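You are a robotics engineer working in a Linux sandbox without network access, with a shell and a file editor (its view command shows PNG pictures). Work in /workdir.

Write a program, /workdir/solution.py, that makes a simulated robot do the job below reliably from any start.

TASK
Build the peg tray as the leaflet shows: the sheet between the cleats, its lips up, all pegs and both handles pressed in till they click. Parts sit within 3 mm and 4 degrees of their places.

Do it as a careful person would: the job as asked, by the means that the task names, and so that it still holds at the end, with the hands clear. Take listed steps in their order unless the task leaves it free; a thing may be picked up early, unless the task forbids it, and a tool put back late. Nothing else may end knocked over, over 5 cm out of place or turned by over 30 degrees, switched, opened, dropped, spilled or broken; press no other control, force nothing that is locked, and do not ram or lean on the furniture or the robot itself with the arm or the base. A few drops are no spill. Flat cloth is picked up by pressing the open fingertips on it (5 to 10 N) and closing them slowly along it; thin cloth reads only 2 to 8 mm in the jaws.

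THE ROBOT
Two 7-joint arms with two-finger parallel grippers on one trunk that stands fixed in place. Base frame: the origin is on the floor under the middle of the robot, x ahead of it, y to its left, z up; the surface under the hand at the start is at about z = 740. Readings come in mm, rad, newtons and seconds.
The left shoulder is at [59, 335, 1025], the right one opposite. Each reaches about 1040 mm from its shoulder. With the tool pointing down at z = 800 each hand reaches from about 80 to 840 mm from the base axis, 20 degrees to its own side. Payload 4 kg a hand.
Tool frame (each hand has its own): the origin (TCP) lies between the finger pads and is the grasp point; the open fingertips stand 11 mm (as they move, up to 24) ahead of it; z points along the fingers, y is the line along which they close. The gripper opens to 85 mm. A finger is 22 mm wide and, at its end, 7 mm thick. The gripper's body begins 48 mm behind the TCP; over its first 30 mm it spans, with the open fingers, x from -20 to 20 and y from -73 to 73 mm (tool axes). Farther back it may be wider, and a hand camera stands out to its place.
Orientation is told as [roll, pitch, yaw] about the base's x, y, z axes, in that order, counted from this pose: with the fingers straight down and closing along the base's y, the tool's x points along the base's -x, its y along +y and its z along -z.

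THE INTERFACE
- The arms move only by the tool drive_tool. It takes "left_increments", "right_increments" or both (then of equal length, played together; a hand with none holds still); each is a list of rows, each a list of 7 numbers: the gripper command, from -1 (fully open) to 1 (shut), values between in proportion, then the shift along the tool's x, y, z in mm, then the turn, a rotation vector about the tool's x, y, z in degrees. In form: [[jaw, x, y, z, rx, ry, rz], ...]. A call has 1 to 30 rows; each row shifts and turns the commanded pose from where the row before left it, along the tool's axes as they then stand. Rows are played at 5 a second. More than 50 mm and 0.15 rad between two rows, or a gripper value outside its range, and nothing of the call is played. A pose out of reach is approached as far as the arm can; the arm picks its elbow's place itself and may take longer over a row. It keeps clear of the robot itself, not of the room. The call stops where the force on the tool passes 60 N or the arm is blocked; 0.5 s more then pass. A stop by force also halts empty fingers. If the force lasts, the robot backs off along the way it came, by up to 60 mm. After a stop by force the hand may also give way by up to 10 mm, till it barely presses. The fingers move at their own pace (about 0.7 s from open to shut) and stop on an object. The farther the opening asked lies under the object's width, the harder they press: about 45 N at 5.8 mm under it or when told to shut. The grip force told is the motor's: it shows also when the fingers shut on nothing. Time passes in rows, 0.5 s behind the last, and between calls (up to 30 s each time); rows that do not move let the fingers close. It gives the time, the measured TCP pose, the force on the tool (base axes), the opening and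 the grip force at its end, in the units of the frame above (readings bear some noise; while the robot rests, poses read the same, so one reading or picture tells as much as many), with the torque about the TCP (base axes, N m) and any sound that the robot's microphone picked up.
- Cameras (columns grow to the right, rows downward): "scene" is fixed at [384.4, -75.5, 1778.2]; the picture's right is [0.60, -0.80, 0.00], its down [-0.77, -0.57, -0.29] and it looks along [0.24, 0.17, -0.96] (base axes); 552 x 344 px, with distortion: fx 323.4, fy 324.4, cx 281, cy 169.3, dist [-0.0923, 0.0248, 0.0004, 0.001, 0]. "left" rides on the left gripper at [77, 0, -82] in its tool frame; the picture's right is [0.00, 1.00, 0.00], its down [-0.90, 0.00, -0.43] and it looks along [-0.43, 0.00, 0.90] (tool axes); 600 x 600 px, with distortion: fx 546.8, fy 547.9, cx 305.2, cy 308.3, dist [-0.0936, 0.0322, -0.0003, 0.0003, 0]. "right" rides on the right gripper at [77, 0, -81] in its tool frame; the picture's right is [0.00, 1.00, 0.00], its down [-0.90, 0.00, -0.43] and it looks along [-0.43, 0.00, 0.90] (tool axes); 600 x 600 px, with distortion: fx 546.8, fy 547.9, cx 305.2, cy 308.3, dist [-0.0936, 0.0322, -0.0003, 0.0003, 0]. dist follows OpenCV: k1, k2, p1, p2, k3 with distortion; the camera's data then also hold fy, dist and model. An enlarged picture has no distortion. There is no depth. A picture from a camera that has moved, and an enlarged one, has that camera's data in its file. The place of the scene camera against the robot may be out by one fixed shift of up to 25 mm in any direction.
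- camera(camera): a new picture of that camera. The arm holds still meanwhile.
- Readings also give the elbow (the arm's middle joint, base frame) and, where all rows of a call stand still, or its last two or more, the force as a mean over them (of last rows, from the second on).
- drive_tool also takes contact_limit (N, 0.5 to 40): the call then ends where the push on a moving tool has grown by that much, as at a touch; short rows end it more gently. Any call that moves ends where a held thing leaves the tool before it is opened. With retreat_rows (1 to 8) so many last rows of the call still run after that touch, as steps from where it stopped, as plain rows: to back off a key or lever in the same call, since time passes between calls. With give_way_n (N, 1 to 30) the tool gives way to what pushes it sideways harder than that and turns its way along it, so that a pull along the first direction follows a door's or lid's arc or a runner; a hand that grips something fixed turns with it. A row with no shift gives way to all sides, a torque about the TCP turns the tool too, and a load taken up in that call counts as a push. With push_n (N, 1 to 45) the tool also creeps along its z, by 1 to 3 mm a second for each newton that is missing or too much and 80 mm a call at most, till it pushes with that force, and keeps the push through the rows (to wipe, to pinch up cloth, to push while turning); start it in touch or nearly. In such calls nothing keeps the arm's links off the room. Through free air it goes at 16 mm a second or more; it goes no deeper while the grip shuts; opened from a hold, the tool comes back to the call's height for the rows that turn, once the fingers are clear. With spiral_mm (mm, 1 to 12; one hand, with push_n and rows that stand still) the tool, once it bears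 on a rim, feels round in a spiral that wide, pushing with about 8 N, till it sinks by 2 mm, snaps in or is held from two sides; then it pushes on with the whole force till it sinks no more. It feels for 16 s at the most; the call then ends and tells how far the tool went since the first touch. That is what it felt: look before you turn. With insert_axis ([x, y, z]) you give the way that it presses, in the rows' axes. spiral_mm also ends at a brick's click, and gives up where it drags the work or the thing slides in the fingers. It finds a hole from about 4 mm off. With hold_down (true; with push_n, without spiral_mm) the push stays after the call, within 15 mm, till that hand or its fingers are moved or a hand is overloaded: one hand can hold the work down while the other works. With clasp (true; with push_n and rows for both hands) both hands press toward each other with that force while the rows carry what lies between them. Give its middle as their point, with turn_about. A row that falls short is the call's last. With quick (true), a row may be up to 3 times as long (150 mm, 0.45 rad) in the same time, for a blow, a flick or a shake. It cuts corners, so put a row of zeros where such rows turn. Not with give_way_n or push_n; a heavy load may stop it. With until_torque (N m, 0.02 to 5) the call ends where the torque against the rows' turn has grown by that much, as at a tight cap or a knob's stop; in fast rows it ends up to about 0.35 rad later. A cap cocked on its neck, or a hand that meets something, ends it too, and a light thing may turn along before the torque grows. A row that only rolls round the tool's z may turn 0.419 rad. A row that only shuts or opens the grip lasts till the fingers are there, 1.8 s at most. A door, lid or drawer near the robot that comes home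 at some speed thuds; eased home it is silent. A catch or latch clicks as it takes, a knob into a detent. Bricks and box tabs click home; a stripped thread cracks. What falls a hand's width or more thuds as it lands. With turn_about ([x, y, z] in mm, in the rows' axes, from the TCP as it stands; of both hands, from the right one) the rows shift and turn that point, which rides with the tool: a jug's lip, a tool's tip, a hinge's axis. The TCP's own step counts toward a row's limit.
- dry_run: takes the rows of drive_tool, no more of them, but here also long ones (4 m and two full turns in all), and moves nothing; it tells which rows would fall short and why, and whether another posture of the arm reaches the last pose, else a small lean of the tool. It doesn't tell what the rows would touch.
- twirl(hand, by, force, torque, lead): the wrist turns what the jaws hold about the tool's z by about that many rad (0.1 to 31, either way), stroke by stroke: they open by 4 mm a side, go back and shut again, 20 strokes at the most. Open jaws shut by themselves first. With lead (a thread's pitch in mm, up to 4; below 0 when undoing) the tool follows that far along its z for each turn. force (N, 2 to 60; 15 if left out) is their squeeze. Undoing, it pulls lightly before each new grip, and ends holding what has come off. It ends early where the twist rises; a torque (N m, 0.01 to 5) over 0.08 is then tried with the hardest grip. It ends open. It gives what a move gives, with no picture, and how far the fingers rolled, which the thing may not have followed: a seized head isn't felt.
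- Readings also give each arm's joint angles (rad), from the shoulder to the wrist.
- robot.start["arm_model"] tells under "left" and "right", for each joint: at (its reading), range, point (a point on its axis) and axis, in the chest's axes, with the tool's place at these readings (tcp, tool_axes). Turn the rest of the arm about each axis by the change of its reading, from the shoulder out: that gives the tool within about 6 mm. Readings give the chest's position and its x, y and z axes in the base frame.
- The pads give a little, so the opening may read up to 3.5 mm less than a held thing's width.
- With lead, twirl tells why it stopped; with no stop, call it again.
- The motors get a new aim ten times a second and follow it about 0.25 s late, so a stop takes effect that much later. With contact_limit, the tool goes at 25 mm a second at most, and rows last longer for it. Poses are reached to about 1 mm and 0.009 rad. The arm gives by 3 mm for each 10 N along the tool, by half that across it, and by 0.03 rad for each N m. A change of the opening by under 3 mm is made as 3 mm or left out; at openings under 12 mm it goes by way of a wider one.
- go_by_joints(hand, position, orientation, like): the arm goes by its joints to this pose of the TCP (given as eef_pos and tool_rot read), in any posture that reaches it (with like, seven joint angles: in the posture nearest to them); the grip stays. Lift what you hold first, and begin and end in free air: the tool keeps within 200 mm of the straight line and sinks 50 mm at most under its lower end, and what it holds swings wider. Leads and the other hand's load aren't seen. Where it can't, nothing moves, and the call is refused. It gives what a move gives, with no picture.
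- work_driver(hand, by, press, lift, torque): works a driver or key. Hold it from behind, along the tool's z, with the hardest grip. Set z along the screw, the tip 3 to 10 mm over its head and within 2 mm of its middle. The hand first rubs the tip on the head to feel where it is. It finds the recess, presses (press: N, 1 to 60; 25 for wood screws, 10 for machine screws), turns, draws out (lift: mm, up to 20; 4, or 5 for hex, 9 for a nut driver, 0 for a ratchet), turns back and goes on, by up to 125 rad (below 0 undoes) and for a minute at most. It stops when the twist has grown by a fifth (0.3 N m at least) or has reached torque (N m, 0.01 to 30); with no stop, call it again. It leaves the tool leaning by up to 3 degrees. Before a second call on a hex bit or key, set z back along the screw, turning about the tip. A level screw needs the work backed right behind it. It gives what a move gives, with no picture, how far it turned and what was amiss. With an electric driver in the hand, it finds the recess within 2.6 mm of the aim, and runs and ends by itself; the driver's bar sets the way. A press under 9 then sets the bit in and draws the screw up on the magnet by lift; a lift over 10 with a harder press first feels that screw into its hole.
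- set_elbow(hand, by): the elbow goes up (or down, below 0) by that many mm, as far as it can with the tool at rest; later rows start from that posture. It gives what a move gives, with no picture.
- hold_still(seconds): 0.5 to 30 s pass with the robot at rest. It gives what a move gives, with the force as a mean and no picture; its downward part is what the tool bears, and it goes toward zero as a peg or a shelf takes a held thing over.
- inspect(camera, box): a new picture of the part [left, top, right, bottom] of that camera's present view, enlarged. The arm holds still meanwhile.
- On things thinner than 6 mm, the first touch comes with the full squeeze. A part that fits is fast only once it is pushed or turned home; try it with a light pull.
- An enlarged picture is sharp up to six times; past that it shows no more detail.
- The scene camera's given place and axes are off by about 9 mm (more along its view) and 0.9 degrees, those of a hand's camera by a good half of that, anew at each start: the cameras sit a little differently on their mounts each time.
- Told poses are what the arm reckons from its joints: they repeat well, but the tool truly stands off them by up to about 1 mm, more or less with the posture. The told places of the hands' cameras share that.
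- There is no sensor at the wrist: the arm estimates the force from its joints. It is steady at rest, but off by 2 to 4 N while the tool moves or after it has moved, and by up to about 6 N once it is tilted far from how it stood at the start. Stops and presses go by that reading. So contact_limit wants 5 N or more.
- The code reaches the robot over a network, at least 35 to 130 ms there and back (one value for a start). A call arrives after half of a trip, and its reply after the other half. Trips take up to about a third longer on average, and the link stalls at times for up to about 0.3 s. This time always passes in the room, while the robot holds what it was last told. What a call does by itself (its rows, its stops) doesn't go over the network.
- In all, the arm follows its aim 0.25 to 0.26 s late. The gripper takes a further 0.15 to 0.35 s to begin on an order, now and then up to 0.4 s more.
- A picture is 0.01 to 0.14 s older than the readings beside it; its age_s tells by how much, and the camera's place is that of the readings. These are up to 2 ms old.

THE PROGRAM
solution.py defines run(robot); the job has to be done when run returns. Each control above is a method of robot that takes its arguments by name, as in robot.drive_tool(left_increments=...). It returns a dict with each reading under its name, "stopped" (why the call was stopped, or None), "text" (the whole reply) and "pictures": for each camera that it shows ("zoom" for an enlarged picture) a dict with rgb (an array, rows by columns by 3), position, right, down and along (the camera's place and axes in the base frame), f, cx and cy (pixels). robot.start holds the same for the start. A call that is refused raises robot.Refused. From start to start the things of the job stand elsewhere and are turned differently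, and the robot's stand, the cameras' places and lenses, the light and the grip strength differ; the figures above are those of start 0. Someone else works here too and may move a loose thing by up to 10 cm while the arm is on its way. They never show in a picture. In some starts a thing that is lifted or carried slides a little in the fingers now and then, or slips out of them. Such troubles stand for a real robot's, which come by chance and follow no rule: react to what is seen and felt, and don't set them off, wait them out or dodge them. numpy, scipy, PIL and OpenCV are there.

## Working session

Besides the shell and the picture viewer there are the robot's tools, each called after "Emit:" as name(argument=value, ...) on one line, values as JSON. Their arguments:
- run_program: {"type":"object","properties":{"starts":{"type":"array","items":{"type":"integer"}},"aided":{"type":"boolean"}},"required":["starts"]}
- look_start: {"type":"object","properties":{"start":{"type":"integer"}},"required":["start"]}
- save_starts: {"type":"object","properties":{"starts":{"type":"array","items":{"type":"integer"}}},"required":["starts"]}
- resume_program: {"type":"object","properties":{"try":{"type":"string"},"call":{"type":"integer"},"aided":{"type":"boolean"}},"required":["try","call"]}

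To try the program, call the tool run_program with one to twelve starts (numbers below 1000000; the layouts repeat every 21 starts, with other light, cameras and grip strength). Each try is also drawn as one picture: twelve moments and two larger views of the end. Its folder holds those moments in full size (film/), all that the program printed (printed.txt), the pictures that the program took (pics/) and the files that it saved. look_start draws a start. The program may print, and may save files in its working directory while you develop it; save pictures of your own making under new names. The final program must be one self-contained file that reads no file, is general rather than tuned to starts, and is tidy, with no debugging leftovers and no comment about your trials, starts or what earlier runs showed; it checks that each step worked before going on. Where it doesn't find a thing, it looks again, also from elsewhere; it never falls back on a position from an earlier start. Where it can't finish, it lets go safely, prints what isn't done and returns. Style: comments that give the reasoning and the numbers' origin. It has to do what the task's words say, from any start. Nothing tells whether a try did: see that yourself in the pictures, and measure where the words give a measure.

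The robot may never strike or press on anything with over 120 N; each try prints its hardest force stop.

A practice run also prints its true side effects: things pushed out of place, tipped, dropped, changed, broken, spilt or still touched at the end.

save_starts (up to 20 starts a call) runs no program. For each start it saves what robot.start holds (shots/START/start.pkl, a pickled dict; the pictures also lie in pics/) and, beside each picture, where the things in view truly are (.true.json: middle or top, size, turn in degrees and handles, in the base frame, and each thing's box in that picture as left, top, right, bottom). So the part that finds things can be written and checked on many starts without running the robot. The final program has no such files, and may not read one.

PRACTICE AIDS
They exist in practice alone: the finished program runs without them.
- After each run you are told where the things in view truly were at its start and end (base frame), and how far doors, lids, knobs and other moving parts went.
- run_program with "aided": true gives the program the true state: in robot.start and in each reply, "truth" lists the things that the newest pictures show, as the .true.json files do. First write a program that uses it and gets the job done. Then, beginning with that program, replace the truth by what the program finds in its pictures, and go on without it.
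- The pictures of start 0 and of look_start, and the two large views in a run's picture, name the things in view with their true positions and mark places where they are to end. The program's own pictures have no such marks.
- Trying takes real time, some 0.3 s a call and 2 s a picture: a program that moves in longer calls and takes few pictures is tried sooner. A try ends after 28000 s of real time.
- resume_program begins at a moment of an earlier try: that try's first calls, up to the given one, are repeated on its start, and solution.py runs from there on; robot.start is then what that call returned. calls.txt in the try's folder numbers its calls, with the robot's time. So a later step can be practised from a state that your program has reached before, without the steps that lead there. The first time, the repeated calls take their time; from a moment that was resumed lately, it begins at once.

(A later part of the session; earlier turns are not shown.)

```bash
cd /workdir; cat src/1_head.py; cat src/4_arm.py
```

```text
"""Builds the peg tray in the leaflet's order: sheet, six pegs, two handles.

Holes and cleats leave under 1 mm of play, so both hand cameras are first calibrated
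on the board's holes. Things are then found by fitting their known shapes to the pictures.
While one hand holds a thing, the other can watch it, so a slide in the jaws is seen.
The sheet counts as laid once it is measured between the cleats, a peg or a handle once
it has clicked. What has been dropped is sought, stood up again and mounted.

Lengths are in mm, angles in rad, poses are 4 x 4 matrices in the base frame.
A part's own origin lies where it meets the face that it sits on, z up; the
long side of board, sheet and handle is x.
"""
import contextlib
import functools
import itertools

import cv2
import numpy as np
from scipy.ndimage import binary_closing, binary_dilation, binary_opening
from scipy.ndimage import map_coordinates, maximum_filter, minimum_filter
from scipy.optimize import least_squares
from scipy.spatial.transform import Rotation

DEG = np.pi / 180
UP = np.array([0.0, 0.0, 1.0])

# The table's height is from the task. The things' sizes are as the hand cameras and the fingertips measure them.
TABLE_Z = 740.0
BOARD_Z = TABLE_Z + 16.0
PEG_STAND_Z, HANDLE_STAND_Z, LUG_Z = TABLE_Z + 18.0, TABLE_Z + 16.0, TABLE_Z + 8.0
CLEAR_Z = TABLE_Z + 130.0      # with the TCP here, the fingertips pass 40 mm over the handles
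INLAND_X = 660.0               # 190 mm from the table's front edge
BOARD_HALF = np.array([168.0, 105.0])
BOARD_CORNERS = np.array([[x, y, 0.0] for x in (-168, 168) for y in (-105, 105)])
SHEET_HALF = np.array([140.0, 95.0])
SHEET_THICK = 2.0
LIP_Y = SHEET_HALF[1] - SHEET_THICK / 2
PEG_HOLES = np.array([[x, y, 0.0] for x in (-100, 0, 100) for y in (-49, 49)])
HANDLE_HOLES = np.array([[x, y, 0.0] for x in (-157, 157) for y in (-50, 50)])
PEG_HOLE_R, HANDLE_HOLE_R, SHEET_HOLE_R = 6.4, 4.3, 7.0
HEAD_R, HEAD_SIDE, HEAD_TOP, STEM_R, STEM_LONG = 12.9, 10.5, 20.0, 6.0, 13.0
BAR_R, BAR_Z, LEG_X, BEND_R, COLLAR_R, PIN_R, PIN_LONG = 4.9, 44.0, 50.0, 10.0, 6.5, 4.0, 11.0

# The robot: shoulders from the task, link lengths from its arm model.
SHOULDER = {"left": np.array([59.0, 335.0, 1025.0]), "right": np.array([59.0, -335.0, 1025.0])}
UPPER_ARM, FOREARM = 420.8, 314.5
WRIST_BACK = 309.4      # from the TCP back to the wrist's bend
ARM_REACH = 712.0       # shoulder to wrist; 735 is dead straight and can't be steered
ARM_FOLD = 275.0        # the elbow's joint ends at 243
FINGERTIP = 23.5        # ahead of the TCP at openings under 40 mm
JAW_ROOM = 4.5          # between each finger and a part that it is to take
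POINTING_DOWN = np.diag([-1.0, 1.0, -1.0])
CAMERA_LEAN = 25.5 * DEG    # between the fingers and the hand camera's line of sight


class Setback(Exception):
    """A step didn't work; it may work when it is begun again."""
    tries = 1


class Impasse(Setback):
    """Nothing was moved, so another try is much less likely to help; it counts as several."""
    tries = 5


def wrap(angle):
    return (angle + np.pi) % (2 * np.pi) - np.pi


def unit(v):
    return v / np.maximum(np.linalg.norm(v, axis=-1, keepdims=True), 1e-9)


def turn(vector):
    return Rotation.from_rotvec(vector).as_matrix()


def pose(position=(0, 0, 0), axes=np.eye(3)):
    """One pose, or a stack of them; so too in shifted, nudged and apply."""
    out = np.zeros(np.broadcast_shapes(np.shape(position)[:-1], np.shape(axes)[:-2]) + (4, 4))
    out[..., :3, :3], out[..., :3, 3], out[..., 3, 3] = axes, position, 1
    return out


def turned(axis, angles):
    """Poses that are turned by these angles about x (0), y (1) or z (2)."""
    return pose(axes=turn(np.multiply.outer(angles, np.eye(3)[axis])))


def chained(*stacks):
    """Every product of one pose from each stack."""
    out = np.eye(4)[None]
    for stack in stacks:
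        out = (out[:, None] @ np.reshape(stack, (-1, 4, 4))).reshape(-1, 4, 4)
    return out


def upright(x, y, z, yaw=0.0):
    return pose((x, y, z), turn(yaw * UP))


def yaw_of(frame):
    """The turn about the vertical that is left when the tilt is taken out."""
    return np.arctan2(frame[..., 1, 0] - frame[..., 0, 1], frame[..., 0, 0] + frame[..., 1, 1])


def heading_of(way):
    return np.arctan2(way[..., 1], way[..., 0])


def apply(frame, points):
    origin = frame[:3, 3] if frame.ndim == 2 else frame[:, None, :3, 3]
    return np.asarray(points, float) @ np.swapaxes(frame[..., :3, :3], -1, -2) + origin


def inverse(frame):
    return np.linalg.inv(frame)


def shifted(frame, by):
    return pose(frame[..., :3, 3] + by, frame[..., :3, :3])


def nudged(frame, six):
    """The frame, moved along and turned about its own axes."""
    six = np.asarray(six, float)
    return frame @ pose(six[..., :3], turn(six[..., 3:]))


def swung(frame, pivot, six):
    """The frame, moved along and turned about the axes of the pose pivot."""
    return nudged(pivot, six) @ inverse(pivot) @ frame


def gap(a, b):
    """Distance and angle between two poses."""
    return (np.linalg.norm(a[:3, 3] - b[:3, 3]),
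            Rotation.from_matrix(a[:3, :3].T @ b[:3, :3]).magnitude())


def circle(count):
    a = np.linspace(0, 2 * np.pi, count, endpoint=False)
    return np.stack([np.cos(a), np.sin(a), 0 * a], -1)


def steps(first, last, step):
    """Angles that are given in degrees, the last one included."""
    return np.arange(first, last + step / 2, step) * DEG


def grid(xs, ys, z=0.0):
    return np.array([[x, y, z] for x in xs for y in ys], float)


def hand_boxes(opening):
    """Low and high corners (tool axes) of boxes that hold the hand: two for each finger, then
    the links, the body, the wrist and the camera. From the task and the other hand's pictures."""
    half = opening / 2
    # The fingers swing on 57 mm links, so their tips draw back as they open.
    tip = FINGERTIP - 57 + np.sqrt(57 ** 2 - (half - 5) ** 2)
    finger = np.array([[[-11, half, tip - 38], [11, half + 7, tip]],
                       [[-8, half, tip - 45], [8, half + 13, tip - 6]]])
    links = min(half + 42, 75)
    return np.concatenate([finger, np.sort(finger * [1, -1, 1], 1),
                           [[[-18, -links, -48], [18, links, tip - 42]], [[-20, -73, -78], [20, 73, -48]],
                            [[-45, -45, -200], [45, 45, -78]], [[20, -25, -125], [105, 25, -65]]]])


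# ---------------------------------------------------------------- arms

def attitude(yaw, lean):
    """Tool axes: pointing down, turned by yaw, then tipped by the level rotation vector lean."""
    return turn([lean[0], lean[1], 0]) @ turn(yaw * UP) @ POINTING_DOWN


def yaw_and_lean(axes):
    about = np.cross(-UP, axes[:, 2])
    lean = unit(about) * np.arctan2(np.linalg.norm(about), -axes[2, 2])
    return yaw_of(axes @ POINTING_DOWN), lean[:2]


def leaning(heading, angle):
    """The lean that points the fingers that way."""
    return angle * np.array([np.sin(heading), -np.cos(heading)])


def backed(tool, by):
    """The tool, drawn back along its fingers."""
    return nudged(tool, -by * np.eye(6)[2])


class Arm:
    """One arm with its hand and camera. Rows are relative, so it keeps track of its aim."""

    def __init__(self, cell, name):
        self.cell, self.robot, self.name = cell, cell.robot, name
        self.shoulder = SHOULDER[name]
        self.side = 1 if name == "left" else -1
        self.aim, self.aim_checks = self.tool, 9
        self.jaw = 1 - 2 * min(self.opening, 85) / 85
        self.mount = inverse(self.tool) @ told_frame(self.robot.start["pictures"][name])
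        self.mount_error = np.zeros(6)
        self.lens = View(self.robot.start["pictures"][name])
        self.holding = False
        # A posture with the elbow up, as at the start, and each wrist joint mid-range.
        self.at_ease = [*self.reading("joint angles")[:4], 0.0, 0.7, 0.0]

    def reading(self, key):
        return self.cell.reply[f"{self.name}_{key}"]

    @property
    def tool(self):
        axes = Rotation.from_euler("xyz", self.reading("tool_rot")).as_matrix() @ POINTING_DOWN
        return pose(self.reading("eef_pos"), axes)

    @property
    def opening(self):
        return self.reading("opening")

    @property
    def force(self):
        return np.array(self.reading("contact_force"), float)

    def look(self, point=None, span=None):
        """The camera's whole view, or the part of it that is span mm wide about a point, enlarged."""
        if point is None:
            reply = self.robot.camera(camera=self.name)
        else:
            self.lens.frame = nudged(self.tool @ self.mount, self.mount_error)
            last = self.lens.size - 1
            half = min(span / 2 * self.lens.scale(point), last.min() / 2)
            middle = np.clip(self.lens.pixel(point), half, last - half)
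            reply = self.robot.inspect(camera=self.name, box=[int(v) for v in (*(middle - half), *(middle + half))])
        self.cell.listen(reply)
        return View(reply["pictures"][self.name if point is None else "zoom"], self.mount_error,
                    [(arm.tool, arm.opening) for arm in self.cell.arms])

    def bearing(self, point):
        return heading_of(point - self.shoulder)

    @staticmethod
    def wrist(tool):
        return tool[..., :3, 3] - WRIST_BACK * tool[..., :3, 2]

    def stretch(self, tool):
        return np.linalg.norm(self.wrist(tool) - self.shoulder, axis=-1)

    def twist(self, tool):
        """The hand's turn from the middle of the last joint's range, where the camera is on
        the side away from the shoulder. The joint ends at 175 degrees either way, and the
        elbow's place adds up to some 20."""
        return wrap(yaw_of(tool[..., :3, :3] @ POINTING_DOWN) - self.bearing(self.wrist(tool)) + np.pi)

    def strain(self, tools, most_lean=62 * DEG):
        """How awkward these poses are, with room to lift from them; infinite out of reach.
        Mainly it is the lean, and more so where the jaws lean or the camera is on the low side."""
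        tools = shifted(tools, 30 * UP)
        stretch, twist = self.stretch(tools), abs(self.twist(tools))
        lean = np.arccos(np.clip(-tools[..., 2, 2], -1, 1))
        # The wrist bends by 117 degrees at most, from the forearm as it lies with the elbow up.
        line, bearing = self.wrist(tools) - self.shoulder, self.bearing(self.wrist(tools))
        pitch = np.arcsin(line[..., 2] / stretch) - np.arccos(np.clip(
            (FOREARM ** 2 + stretch ** 2 - UPPER_ARM ** 2) / (2 * FOREARM * stretch), -1, 1))
        forearm = np.stack([np.cos(pitch) * np.cos(bearing), np.cos(pitch) * np.sin(bearing), np.sin(pitch)], -1)
        bend = np.arccos(np.clip((forearm * tools[..., :3, 2]).sum(-1), -1, 1))
        cost = (lean + lean ** 2 / 2 + 0.4 * abs(tools[..., 2, 1]) + 0.5 * np.maximum(-tools[..., 2, 0], 0)
                + 0.1 * twist + 0.004 * np.maximum(stretch - 685, 0) + 0.5 * np.maximum(0.4 - bend, 0))
        return np.where((ARM_FOLD < stretch) & (stretch < ARM_REACH) & (twist < 150 * DEG)
                        & (lean < most_lean) & (bend < 108 * DEG), cost, np.inf)

    def reaches(self, *tools):
        return np.isfinite(self.strain(np.array(tools))).all()

    def outward(self, point, lean, twist=0.0, aside=0.0):
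        """Tool axes with the fingers leaning toward that point: away from the shoulder, or from farther out."""
        bearing = self.bearing(point) - self.side * aside
        return attitude(bearing + np.pi + twist, leaning(bearing, lean))

    def viewpoint(self, point, distance, lean=CAMERA_LEAN, twist=0.0, aside=0.0):
        """A tool pose with that point in the picture's middle, leaning otherwise where it has to."""
        for more in sorted(steps(-39, 39, 3), key=abs):
            axes = self.outward(point, lean + more, twist, aside)
            eye = point - distance * (axes @ self.mount[:3, 2])
            tool = pose(eye - axes @ self.mount[:3, 3], axes)
            if ARM_FOLD + 10 < self.stretch(tool) < ARM_REACH - 15:
                break
        return tool

    def leg(self, start, goal, twist, grip):
        """The way between two poses as a function of 0 to 1. The hand turns the way round that
        keeps the last joint (now at twist) in its range, and draws in where it would overreach.
        With a grip, the held part goes straight and stays level."""
        held = pose(axes=POINTING_DOWN) if grip is None else grip
        a, b = start @ held, goal @ held
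        (yaw, lean), (end_yaw, end_lean) = (yaw_and_lean(f[:3, :3] @ POINTING_DOWN) for f in (a, b))
        needed = self.bearing(self.wrist(goal)) - self.bearing(self.wrist(start)) + self.twist(goal) - twist
        by = wrap(end_yaw - yaw)
        if abs(by) > 10 * DEG:
            by = needed + wrap(by - needed)
        limit = max(ARM_REACH, self.stretch(start), self.stretch(goal)) + 3

        def at(s):
            axes = attitude(yaw + s * by, lean + s * (end_lean - lean)) @ POINTING_DOWN
            tool = pose(a[:3, 3] + s * (b - a)[:3, 3], axes) @ inverse(held)
            inward = unit((self.shoulder - self.wrist(tool)) * [1, 1, 0])
            return shifted(tool, max(self.stretch(tool) - limit, 0) * inward)
        return at

    def path(self, goals, step, grip=None):
        """Poses a row apart from the aim through the goals, eased at each leg's ends."""
        joint = -self.side * self.reading("joint angles")[6]
        start, poses = self.aim, []
        twist = joint + wrap(self.twist(start) - joint)
        for goal in goals:
            at, shares = self.leg(start, goal, twist, grip), np.linspace(0, 1, 21)
            gaps = np.array([gap(at(a), at(b)) for a, b in zip(shares, shares[1:])])
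            # A row takes 50 mm and 0.15 rad at most; slow moves turn slowly too.
            rows = np.r_[0, np.cumsum((gaps / [step, min(0.135, 0.004 * step)]).max(1) + 1e-9)]
            count = int(np.ceil(rows[-1] + 1.0))
            pace = np.minimum(1, 0.5 * np.minimum(np.arange(count) + 1, count - np.arange(count)))
            poses += [at(s) for s in np.interp(np.cumsum(pace) / pace.sum() * rows[-1], rows, shares)]
            start, twist = goal, self.twist(goal)
        return poses

    def rows(self, poses):
        rows = []
        for a, b in zip([self.aim] + poses, poses):
            move = inverse(a) @ b
            spin = Rotation.from_matrix(move[:3, :3]).as_rotvec(degrees=True)
            rows.append([float(v) for v in (self.jaw, *move[:3, 3], *spin)])
        return rows

    def could(self, *goals):
        """Whether its joints would take it through these poses."""
        poses = self.path(goals, 45)
        try:
            rows = self.rows(poses[::-1][::1 + len(poses) // 30][::-1])
            return "short" not in self.robot.dry_run(**{f"{self.name}_increments": rows})["text"]
        except self.robot.Refused:
            return False

    def drive(self, poses, **options):
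        """Plays the poses, 30 to a call; False where the arm was stopped on the way."""
        for first in range(0, len(poses), 30):
            some = poses[first:first + 30]
            reply = self.cell.note(self.robot.drive_tool(**{f"{self.name}_increments": self.rows(some)}, **options))
            short = "out of reach" in reply["text"]
            if reply["stopped"] or short or "push_n" in options:
                self.aim, self.aim_checks = self.tool, 1
                if short:
                    show(self, "SHORT")
                    raise Setback(f"the {self.name} arm can't reach there")
                return not reply["stopped"]
            self.aim = some[-1]
        return True

    def go(self, *goals, step=45.0, grip=None):
        self.play(self.path(goals, step, grip))

    def play(self, poses):
        """Moves through free air and comes to rest."""
        if not self.drive(poses + poses[-1:]):
            show(self, "STOPPED")
            raise Setback(f"the {self.name} arm was stopped: {self.cell.reply['stopped']}")
        # After a stop the aim is known only from one reading. The arm comes to rest about
        # 0.5 mm to any side of its aim, so the mean of the next readings tells it better.
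        if gap(self.aim, self.tool)[0] > 3:
            self.aim, self.aim_checks = self.tool, 1
        elif self.aim_checks < 6:
            self.aim_checks += 1
            off = inverse(self.aim) @ self.tool
            self.aim = nudged(self.aim, np.r_[off[:3, 3], Rotation.from_matrix(off[:3, :3]).as_rotvec()]
                              / self.aim_checks)

    def settle(self, goal, step=12.0, grip=None):
        """Goes to the goal, then leads the aim by what the arm has stopped short."""
        self.go(goal, step=step, grip=grip)
        for _ in range(3):
            # A peg has 0.4 mm of play in its hole, and a bevel of 1.5.
            distance, angle = gap(self.tool, goal)
            if distance < 0.45 and angle < 0.2 * DEG:
                break
            self.drive([goal @ inverse(self.tool) @ self.aim] * 2)

    def feel(self, goal, limit=8.0, step=3.0):
        """Moves slowly toward the goal; True where it touched something first.
        The force reads up to 4 N off while the arm moves, so no limit is under 6."""
        return not self.drive(self.path([goal], step), contact_limit=limit)

    def set_jaws(self, opening):
        self.jaw = 1 - 2 * opening / 85
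        self.holding = False
        self.drive([self.aim])

    def grasp(self, least, most):
        """Shuts the jaws on a thing whose width lies between these."""
        self.set_jaws(0)
        if not least < self.opening < most:
            raise Setback(f"the jaws shut to {self.opening:.1f} mm instead of {least:.1f} to {most:.1f}")
        self.holding = True

    def release(self, clearance=JAW_ROOM):
        self.set_jaws(min(self.opening + 2 * clearance, 85))

    def relax(self):
        """Takes the aim back to where the tool is, which ends a push."""
        self.drive(self.path([self.tool], 5))

    def above(self, tool, z):
        """That pose, raised to z at least, and drawn in where it would then overreach."""
        tool = shifted(tool, max(z - tool[2, 3], 0) * UP)
        inward = unit((self.shoulder - self.wrist(tool)) * [1, 1, 0])
        return shifted(tool, max(self.stretch(tool) - ARM_REACH - 8, 0) * inward)

    def rise(self, z=CLEAR_Z):
        if self.aim[2, 3] < z - 1:
            self.go(self.above(self.aim, z), step=25)

    def travel(self, goal, opening=None):
        """Goes to the goal over all that is on the table; the jaws change up there."""
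        self.rise()
        if opening is not None and abs(self.opening - opening) > 3:
            self.set_jaws(opening)
        self.go(*([self.above(goal, CLEAR_Z)] if goal[2, 3] < CLEAR_Z - 1 else []), goal)

    def swing(self, goal):
        """Goes there by the joints, which ends in an easy posture whatever it began in; False if it can't."""
        self.rise()
        angles = Rotation.from_matrix(goal[:3, :3] @ POINTING_DOWN).as_euler("xyz")
        try:
            reply = self.robot.go_by_joints(hand=self.name, position=goal[:3, 3].tolist(),
                                            orientation=angles.tolist(), like=self.at_ease)
        except self.robot.Refused as why:
            dbg("REFUSED", str(why)[:200])
            return False
        self.cell.note(reply)
        self.aim, self.aim_checks = self.tool, 1
        return gap(self.tool, goal)[0] < 10

    def park(self):
        """Out to its own side, clear of the other arm and of the work."""
        bearing = self.side * 30 * DEG
        point = np.r_[self.shoulder[:2] + 560 * np.array([np.cos(bearing), np.sin(bearing)]), TABLE_Z + 270]
        goal = pose(point, self.outward(point, 10 * DEG))
        if gap(self.aim, goal)[0] > 10 and not self.swing(goal):
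            self.travel(goal)

    def has_room(self, tools):
        """Which of these poses keep the open hand 40 mm from the things on the table and from the
        other hand. Each hand is some 50 mm thick about its axis and its camera."""
        hand = np.r_[np.linspace(FINGERTIP * UP, -WRIST_BACK * UP, 6), self.mount[None, :3, 3]]
        other = apply(self.cell.other(self).tool, hand)
        apart = np.linalg.norm(apply(tools, hand)[:, :, None] - other, axis=-1).min((1, 2))
        return (apart > 140) & (tools[:, 2, 3] > CLEAR_Z) & self.cell.terrain.clears(shifted(tools, -40 * UP), 76)

    def views_of(self, point, span, elevation, marks=None):
        """Yields enlarged views of a point, each from another side. The other hand should hide
        few of the marks. The fingers fill the picture's foot, so the point may be set high in it."""
        other = self.cell.other(self)
        looking_ahead = pose(axes=[[0, 0, 1], [-1, 0, 0], [0, -1, 0]])
        eyes = chained(pose(point), turned(2, self.bearing(point) + steps(-100, 100, 10)), turned(1, elevation),
                       pose(grid((-310, -380, -450), [0])))
        aims = chained(turned(1, steps(0, 11, 11)), looking_ahead, turned(2, steps(-150, 180, 30)))
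        tools = chained(eyes, aims) @ inverse(self.mount)
        headings = np.repeat(yaw_of(eyes), len(aims))
        costs = np.linalg.norm(eyes[:, :3, 3] - point, axis=1) / 500
        if marks is not None:
            costs += [4 * hidden(eye, marks, other.tool, other.opening).mean() for eye in eyes[:, :3, 3]]
        costs = np.repeat(costs, len(aims)) + self.strain(tools, 80 * DEG)
        costs[~self.has_room(tools)] = np.inf
        # Views that are 35 degrees apart tell depth well enough, and beyond 70 little is gained.
        aside = np.full(len(tools), 70 * DEG)
        self.rise()
        self.set_jaws(85)
        for _ in range(10):
            best = np.argmin(np.where(aside > 35 * DEG, costs - 1.5 * aside, np.inf))
            if aside[best] < 35 * DEG or np.isinf(costs[best]):
                break
            if self.swing(tools[best]):
                aside = np.minimum(aside, abs(wrap(headings - headings[best])))
                dbg("   view", self.name, "heading %.0f" % (headings[best] / DEG), self.tool, self.reading("joint angles"), self.cell.reply["time_s"])
                yield self.look(point, span)
            costs[np.linalg.norm(self.wrist(tools) - self.wrist(tools[best]), axis=-1) < 70] = np.inf
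        # Where the joints find no way to another side, the hand edges round the point from its last view.
        for by in np.array([35, -35, 20, -20]) * DEG if aside.min() == 0 else ():
            way = chained(pose(point), turned(2, by * np.array([0.5, 1])), pose(-point) @ self.aim)
            if self.has_room(way).all() and self.could(*way):
                self.go(*way)
                dbg("   ORBIT", self.name, by / DEG, self.tool)
                yield self.look(point, span)
                return
```

```bash
cd /workdir; cat src/5_cell.py src/6_sheet.py src/9_run.py
```

```text
# ---------------------------------------------------------------- the job

def nearest_turn(frame, like):
    """The frame, or the same turned by half a turn, whichever is more like the other."""
    return frame if frame[:3, 0] @ like[:3, 0] >= 0 else frame @ upright(0, 0, 0, np.pi)


class Cell:
    """The robot, and what is known of the things on its table."""

    def __init__(self, robot):
        self.robot, self.reply = robot, robot.start
        self.arms = self.left, self.right = Arm(self, "left"), Arm(self, "right")
        self.board = self.sheet_place = self.stands_place = None
        self.latched = False
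        self.terrain = Terrain()
        self.stock = {PEG: [], HANDLE: []}      # poses of the parts that are still in their stands
        self.mounted = []                       # kinds and places on the board of those that have clicked

    def note(self, reply):
        """Keeps the readings. The thinnest thing held is the 2 mm sheet, so jaws under 1 mm are empty."""
        self.reply = reply
        self.listen(reply)
        for arm in self.arms:
            if arm.holding and arm.opening < 1:
                arm.holding = False
                raise Setback("it slipped out of the jaws")
        return reply

    def listen(self, reply):
        """A push fit snaps as it goes home, and pops as it comes out again."""
        heard = " ".join(line for line in reply["text"].splitlines() if "heard" in line)
        self.latched = (self.latched or "snap" in heard) and "pop" not in heard

    def other(self, arm):
        return self.right if arm is self.left else self.left

    def places(self, arm, first=None):
        """Where to look for a thing: where it is expected, then all over the arm's part of the table."""
        around = grid((690, 600, 820), arm.side * np.array([180, 500, -100, 700]), TABLE_Z)
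        if first is None:
            return list(around)
        return [first] + sorted(around, key=lambda p: np.linalg.norm(p - first))

    def find_plate(self, arm, plate, z, expected):
        """Seeks the board or the sheet; gives its pose and a view of it from straight above."""
        self.other(arm).park()
        for point in self.places(arm, expected):
            for _ in range(3):
                # From 440 mm the picture spans 480, which holds the board however it is turned.
                arm.travel(arm.viewpoint(point, 440), opening=85)
                view = arm.look()
                found = plate.search(view, z)
                if found is None:
                    break
                if np.linalg.norm(found[:2, 3] - point[:2]) < 40:
                    measured = plate.measure(view, found, 7, *((LOOSE, 4) if plate is SHEET else ()))[0]
                    # Once it is built, no hole of the board is left to be seen.
                    if measured is not None or plate is BOARD:
                        return (found if measured is None else measured), view
                    break
                point = found[:3, 3]
        raise Setback("the board isn't to be seen" if plate is BOARD else "the sheet isn't to be seen")

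    def keep_board(self, frame):
        """The board keeps the sense that it was first given, so its holes keep their numbers."""
        self.board = frame if self.board is None else nearest_turn(frame, self.board)
        return self.board

    def find_board(self, arm):
        frame, view = self.find_plate(arm, BOARD, BOARD_Z, None if self.board is None else self.board[:3, 3])
        # The sheet may lie a little askew, so only the handles' holes tell the board's place for sure.
        ends = BOARD_ENDS.measure(view, frame, 5)[0]
        self.keep_board(frame if ends is None else ends)
        return view

    def parts(self):
        """Kinds and poses of all parts that are where they belong."""
        return ([(kind, frame) for kind, frames in self.stock.items() for frame in frames]
                + [(kind, self.board @ place) for kind, place in self.mounted])

    def survey(self, arm, point):
        """A view from straight above, which also brings the terrain up to date."""
        self.other(arm).park()
        arm.travel(arm.viewpoint(np.r_[point[:2], TABLE_Z], 420), opening=85)
        view = arm.look()
        self.terrain.learn(view)
        self.terrain.draw(self.board, self.parts())
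        return view

    def steady(self):
        """After a setback the aims are taken anew from the readings."""
        for arm in self.arms:
            arm.aim, arm.aim_checks = arm.tool, 1

    def let_go(self):
        """Sets down what is still held, opens the jaws and lifts both hands clear."""
        self.steady()
        for arm in self.arms:
            if arm.holding:
                arm.feel(shifted(arm.aim, (TABLE_Z - arm.aim[2, 3]) * UP), 6)
            if arm.jaw == 1:
                arm.release()
                arm.go(backed(arm.aim, 40), step=15)
            arm.rise()

    def calibrate(self, arm):
        """Finds how the hand camera really sits (some 5 mm and half a degree off) from
        views of the bare board's holes with the hand turned and leaned in different ways."""
        view = self.find_board(arm)
        views, start = [view], self.board
        for distance, lean, twist in ((360, 20, -80), (340, 42, 0), (360, 20, 80), (230, 25, 0)):
            arm.travel(arm.viewpoint(start[:3, 3], distance, lean * DEG, twist * DEG))
            views.append(arm.look())
        sightings = []
        for view in views:
            # The mount's error, 15 mm at worst, is in this view and in the one that start is from.
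            rough = BOARD.measure(view, start, 28, LOOSE, 3)[0]
            sightings.append({} if rough is None else BOARD.measure(view, rough, 4, LOOSE, 3)[1])
        if sum(map(bool, sightings)) < 4:
            raise Setback("too few of the board's holes were seen")
        # Spreads from the task: the mount's error, and that of each told pose; holes are found to 0.2 px.
        mount, told = np.repeat([4.0, 0.4 * DEG], 3), np.repeat([0.5, 0.08 * DEG], 3)

        def misses(x):
            board, out = nudged(start, x[6:12] * FLAT), []
            for view, seen, slip in zip(views, sightings, x[12:].reshape(-1, 6)):
                view.frame = nudged(view.told, x[:6] * mount + slip * told)
                out += [(view.pixel(apply(board, BOARD.holes[i])) - px) / 0.2 for i, px in seen.items()]
            return np.r_[np.concatenate(out), x]

        fit = least_squares(misses, np.zeros(12 + 6 * len(views)), method="lm")
        if abs(fit.x[12:]).max() > 4.5:     # times its spread
            raise Setback("the views of the board don't agree")
        arm.mount_error = fit.x[:6] * mount
        self.keep_board(nudged(start, fit.x[6:12] * FLAT))
        dbg("calibrated", arm.name, arm.mount_error[:3], arm.mount_error[3:] / DEG, "slip", abs(fit.x[12:]).max(), "rms", fit.fun[:-len(fit.x)].std() * 0.2, [len(s) for s in sightings], self.board)



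# ---------------------------------------------------------------- the sheet

def lip_grip(side, flip, lean):
    """The tool in the sheet's frame, gripping the middle of a lip as low as it can: the
    sheet's weight pries at the jaws, and the lip's 18 mm are all the lever that they have."""
    axes = turn([0, lean, 0]) @ turn(flip * UP) @ POINTING_DOWN
    tip = np.array([0, side * LIP_Y, SHEET_THICK + 0.5 + 11 * abs(np.sin(lean))])
    return pose(tip - FINGERTIP * axes[:, 2], axes)


def plan_sheet(cell, sheet):
    """The arm, its place on the sheet, and the sheet's half turn on the board: the grip
    that leans and turns least and hides least from the other hand's camera."""
    plans = []
    for arm, side, flip, half, lean in itertools.product(
            (cell.left, cell.right), (-1, 1), (0, np.pi), (0, np.pi), steps(-30, 30, 5)):
        hold = lip_grip(side, flip, lean)
        pick, place = sheet @ hold, cell.board @ upright(0, 0, 0, half) @ hold
        if arm.reaches(shifted(pick, 50 * UP), shifted(place, 50 * UP)):
            to_eye = unit(cell.other(arm).shoulder - cell.board[:3, 3])
            in_sight = to_eye @ ((place - cell.board)[:3, 3] / LIP_Y + place[:3, 0])
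            cost = abs(lean) + 0.1 * abs(arm.twist(pick) - arm.twist(place)) + 0.15 * in_sight
            plans.append((cost, arm, hold, half))
    if not plans:
        raise Setback("the sheet is out of reach")
    return min(plans, key=lambda plan: plan[0])[1:]


def measure_sheet(view, guess, reach, least=4):
    """The pose of the sheet's underside from its holes, which are seen on its top; or None."""
    top = SHEET.measure(view, nudged(guess, [0, 0, SHEET_THICK, 0, 0, 0]), reach, LOOSE, least)[0]
    if top is not None and reach > 3:
        top = SHEET.measure(view, top, 2, LOOSE, least)[0]
    return None if top is None else nudged(top, [0, 0, -SHEET_THICK, 0, 0, 0])


def find_sheet(cell, expected):
    """The sheet's pose, and the view that shows it."""
    top, view = cell.find_plate(cell.left, SHEET, TABLE_Z + 10, expected)
    sheet = nudged(top, [0, 0, -SHEET_THICK, 0, 0, 0])
    if sheet[2, 3] < TABLE_Z + 3:       # it lies on the table, whose height is surer than the fit's
        flat = SHEET.measure(view, upright(*top[:2, 3], TABLE_Z + SHEET_THICK, yaw_of(top)))[0]
        sheet = sheet if flat is None else shifted(flat, -SHEET_THICK * UP)
    return sheet, view


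def is_laid(view, sheet, board):
    """Between the cleats the sheet has 1 mm of play; on one, its middle is 2 mm too high."""
    board = BOARD_ENDS.measure(view, board, 6, NEARLY_FLAT, 3)[0]
    if board is None or sheet is None:
        return False
    off = inverse(board) @ nearest_turn(sheet, board)
    corners = grid((-1, 1), (-1, 1)) * [*SHEET_HALF, 0]
    dbg("is_laid", off, abs(apply(off, corners) - corners)[:, :2].max())
    return abs(apply(off, corners) - corners)[:, :2].max() < 1.9 and off[2, 3] < 1.3


def take_sheet(arm, sheet, hold):
    """Grips the lip; gives the sheet's pose in the tool."""
    pick = sheet @ hold
    arm.travel(shifted(pick, 60 * UP), opening=25)
    if not SHEET.sightings(arm.look(), nudged(sheet, [0, 0, SHEET_THICK, 0, 0, 0]), 3):
        raise Setback("the sheet isn't where it was")
    # The fingers straddle the 18 mm lip, feel for the sheet's face, and shut 1 mm over it.
    arm.settle(shifted(pick, 24 * UP))
    if not arm.feel(shifted(arm.aim, -20 * UP), 6):
        arm.feel(shifted(arm.aim, -12 * UP), 6, 1.5)
    show(arm, "felt"); dbg("depth", (arm.tool - pick)[:3, 3])
    if arm.tool[2, 3] > pick[2, 3] + 5:
        raise Setback("the fingers came down on the lip")
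    arm.drive([shifted(arm.tool, UP)] * 2)
    arm.grasp(SHEET_THICK - 1.2, SHEET_THICK + 1.2)
    return inverse(arm.tool) @ sheet


def lift_sheet(arm, grip):
    """Lifts till the far edge is 20 mm over the cleats; tells by how much. A weak or slipping grip lets
    it hang by up to 25 degrees, which the jaws tell: 17 mm of droop for each mm that they are pried open."""
    low, lift = arm.aim, 0
    while lift < (wanted := TABLE_Z + min(45 + 17 * (arm.opening - SHEET_THICK), 140) - (low @ grip)[2, 3]):
        lift = wanted + 10
        arm.go(arm.above(low, low[2, 3] + lift), step=10)
        show(arm, "lifted %.0f %.1f" % (lift, arm.reading("grasp_force")))
    return lift


def carry_sheet(arm, grip, point, *yaws):
    """Takes the sheet over that point and turns it there. The jaws are read after each 40 mm,
    for an edge that has sunk would shove the board away."""
    lift_sheet(arm, grip)
    z, lift = (arm.aim @ grip)[2, 3], 0
    poses = arm.path([upright(*point[:2], z, yaw) @ inverse(grip) for yaw in yaws], 13, grip)
    for first in range(0, len(poses), 3):
        arm.play([arm.above(at, at[2, 3] + lift) for at in poses[first:first + 3]])
        lift += lift_sheet(arm, grip)


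def lower_sheet(arm, eye, grip, board, half):
    """Steers the sheet over the cleats by the other hand's pictures, and sets it down.
    The droop is left alone: the far edge lands first, and the sheet levels as the lip follows."""
    lip = pose(apply(inverse(grip), FINGERTIP * UP))
    arm.go(board @ upright(0, 0, 12, half) @ inverse(grip), step=10, grip=grip)     # the cleats are 4 mm high
    for _ in range(6):
        view = eye.look()
        followed = BOARD_ENDS.measure(view, board, 4)[0]
        if followed is not None and gap(followed, board)[0] > 0.8:
            board = followed
        goal, seen = board @ upright(0, 0, 0, half), measure_sheet(view, arm.tool @ grip, 12, 3)
        if seen is None:
            dbg("UNSEEN")
            break
        droop = Rotation.from_matrix((inverse(goal) @ seen)[:3, :3]).as_rotvec()[0]
        level = seen @ lip @ pose(axes=turn([-droop, 0, 0])) @ inverse(lip)
        off = inverse(goal) @ level
        dbg("sheet in board", len(SHEET.sightings(view, nudged(seen, [0, 0, 2, 0, 0, 0]), 2)), off, "droop", droop / DEG, "slid", inverse(arm.tool @ grip) @ level, "board", None if followed is None else inverse(board) @ followed)
        # Half of its 1 mm of play is allowed for the shift, and half for the turn at its ends.
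        if off[2, 3] < 10 and abs(off[:2, 3]).max() < 0.45 and abs(yaw_of(off)) < 0.2 * DEG:
            break
        grip = inverse(arm.tool) @ level
        arm.go(shifted(goal, 7 * UP) @ inverse(level) @ arm.aim, step=8, grip=grip)
    arm.feel(shifted(arm.aim, -16 * UP), 6, 1.5)
    arm.release(8)
    arm.go(shifted(arm.aim, 60 * UP), step=15)


def lay_sheet(cell):
    """Finds the sheet wherever it lies now, lays it between the cleats and measures that it is there."""
    with contextlib.suppress(Setback):      # a sheet that has slipped may hide too much of it
        cell.find_board(cell.left)
    if cell.sheet_place is None:
        cell.sheet_place = cell.board[:3, 3] + [0, 350, 0]      # the search begins beside the board
    sheet, view = find_sheet(cell, cell.sheet_place)
    if is_laid(view, sheet, cell.board):
        return
    arm, hold, half = plan_sheet(cell, sheet)
    eye = cell.other(arm)
    dbg("sheet", sheet, "plan", arm.name, hold, half)

    def watch(plate):
        """Leaning far back, the eye leaves the other arm room; it picks the side where that hides least."""
        holes, holder = apply(cell.board, PEG_HOLES), cell.board @ upright(0, 0, 7, half) @ hold
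        stands = [eye.viewpoint(cell.board[:3, 3], 450, 65 * DEG, aside=aside) for aside in steps(0, 45, 15)]
        best = min(stands, key=lambda tool: hidden((tool @ eye.mount)[:3, 3], holes, holder, SHEET_THICK, 9).sum())
        eye.travel(best, opening=85)
        view = eye.look()
        board = plate.measure(view, cell.board, 6, NEARLY_FLAT, 3)[0]
        if board is None:
            raise Setback("the board isn't where it was")
        return board

    # The eye learns the board's place before the sheet hides it; one that has just missed hides all but the ends.
    nearly_there = gap(nearest_turn(sheet, cell.board), cell.board)[0] < 15
    board = watch(BOARD_ENDS) if nearly_there else None
    grip = take_sheet(arm, sheet, hold)
    if not nearly_there:
        # It is turned near the table's front edge, where its corners clear the leaflet.
        x, y = cell.board[:2, 3]
        cell.sheet_place = np.array([np.clip(x - 80, 580, 640), y + arm.side * 340, TABLE_Z])
        carry_sheet(arm, grip, cell.sheet_place, yaw_of(sheet), yaw_of(cell.board) + half)
        board = watch(BOARD)
    carry_sheet(arm, grip, board[:3, 3], yaw_of(board) + half)
    cell.sheet_place = board[:3, 3]
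    lower_sheet(arm, eye, grip, board, half)
    view = cell.find_board(cell.left)
    if not is_laid(view, measure_sheet(view, cell.board, 6), cell.board):
        raise Setback("the sheet doesn't lie between the cleats")


# ---------------------------------------------------------------- the whole job

def persist(cell, name, tries, step, *arguments):
    """Does a step, and begins it again after a setback or while it gives False; False where it can't be done."""
    while tries > 0:
        try:
            if step(*arguments) is not False:
                return True
            tries -= 1
        except Exception as why:    # a refused call or a fit that breaks down is a setback too
            tries -= getattr(why, "tries", 1)
            print(f"{name}: {why}")
            dbg("SETBACK", name, why, cell.robot.n, "" if isinstance(why, Setback) else "CRASH " + __import__("traceback").format_exc()); cell.robot.camera(camera="scene")
            for _ in range(3):
                with contextlib.suppress(Setback, cell.robot.Refused):
                    cell.let_go()
                    break
    return False


def prepare(cell):
    """Calibrates both cameras on the bare board, and lays the sheet."""
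    if not all(persist(cell, f"{arm.name} camera", 3, cell.calibrate, arm) for arm in (cell.right, cell.left)):
        return False
    dbg("state", __import__("pickle").dump((cell.board, cell.left.mount, cell.right.mount, cell.left.mount_error, cell.right.mount_error), open("state.pkl", "wb")))
    return persist(cell, "sheet", 10, lay_sheet, cell)


def mount(cell, kind, places):
    """Mounts the parts of one kind. One that has strayed and can't be had is tried again
    after the others, for they may have been in the way."""
    def clicks(errand):
        cell.latched = False
        dbg("PART", len(cell.mounted) + 1, cell.robot.n, cell.reply["time_s"])
        persist(cell, kind.name, 14, errand.advance)
        if cell.latched:
            cell.mounted.append((kind, errand.place))
        return cell.latched

    errands = (Errand(cell, kind, place) for place in places)
    for _ in range(2):
        errands = [errand for errand in errands if not clicks(errand)]


def run(robot):
    """Nothing is mounted unless the sheet is laid, for the pegs go through it."""
    robot = Spy(robot)
    cell = Cell(robot)
    laid = prepare(cell)
    if laid and persist(cell, "parts", 2, take_stock, cell):
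        mount(cell, PEG, [pose(hole + SHEET_THICK * UP) for hole in PEG_HOLES])
        # The handles come from the right; with the farther place filled first, neither passes over the other.
        far = np.sign((cell.board[:3, 3] - SHOULDER["right"]) @ cell.board[:3, 0]) or 1
        mount(cell, HANDLE, [upright(end * HANDLE_HOLES[-1, 0], 0, 0, np.pi / 2) for end in (far, -far)])
    for arm in cell.arms:
        persist(cell, f"{arm.name} arm", 2, arm.park)
    missing = {kind: kind.count - sum(other is kind for other, _ in cell.mounted) for kind in (PEG, HANDLE)}
    undone = ["the sheet"] * (not laid) + [f"{n} of {kind.count} {kind.name}s" for kind, n in missing.items() if n]
    print("Not done: " + ", ".join(undone) if undone else "The tray is built.")
    dbg("DONE", not undone, cell.reply["time_s"], TIMES, __import__("time").process_time())
```

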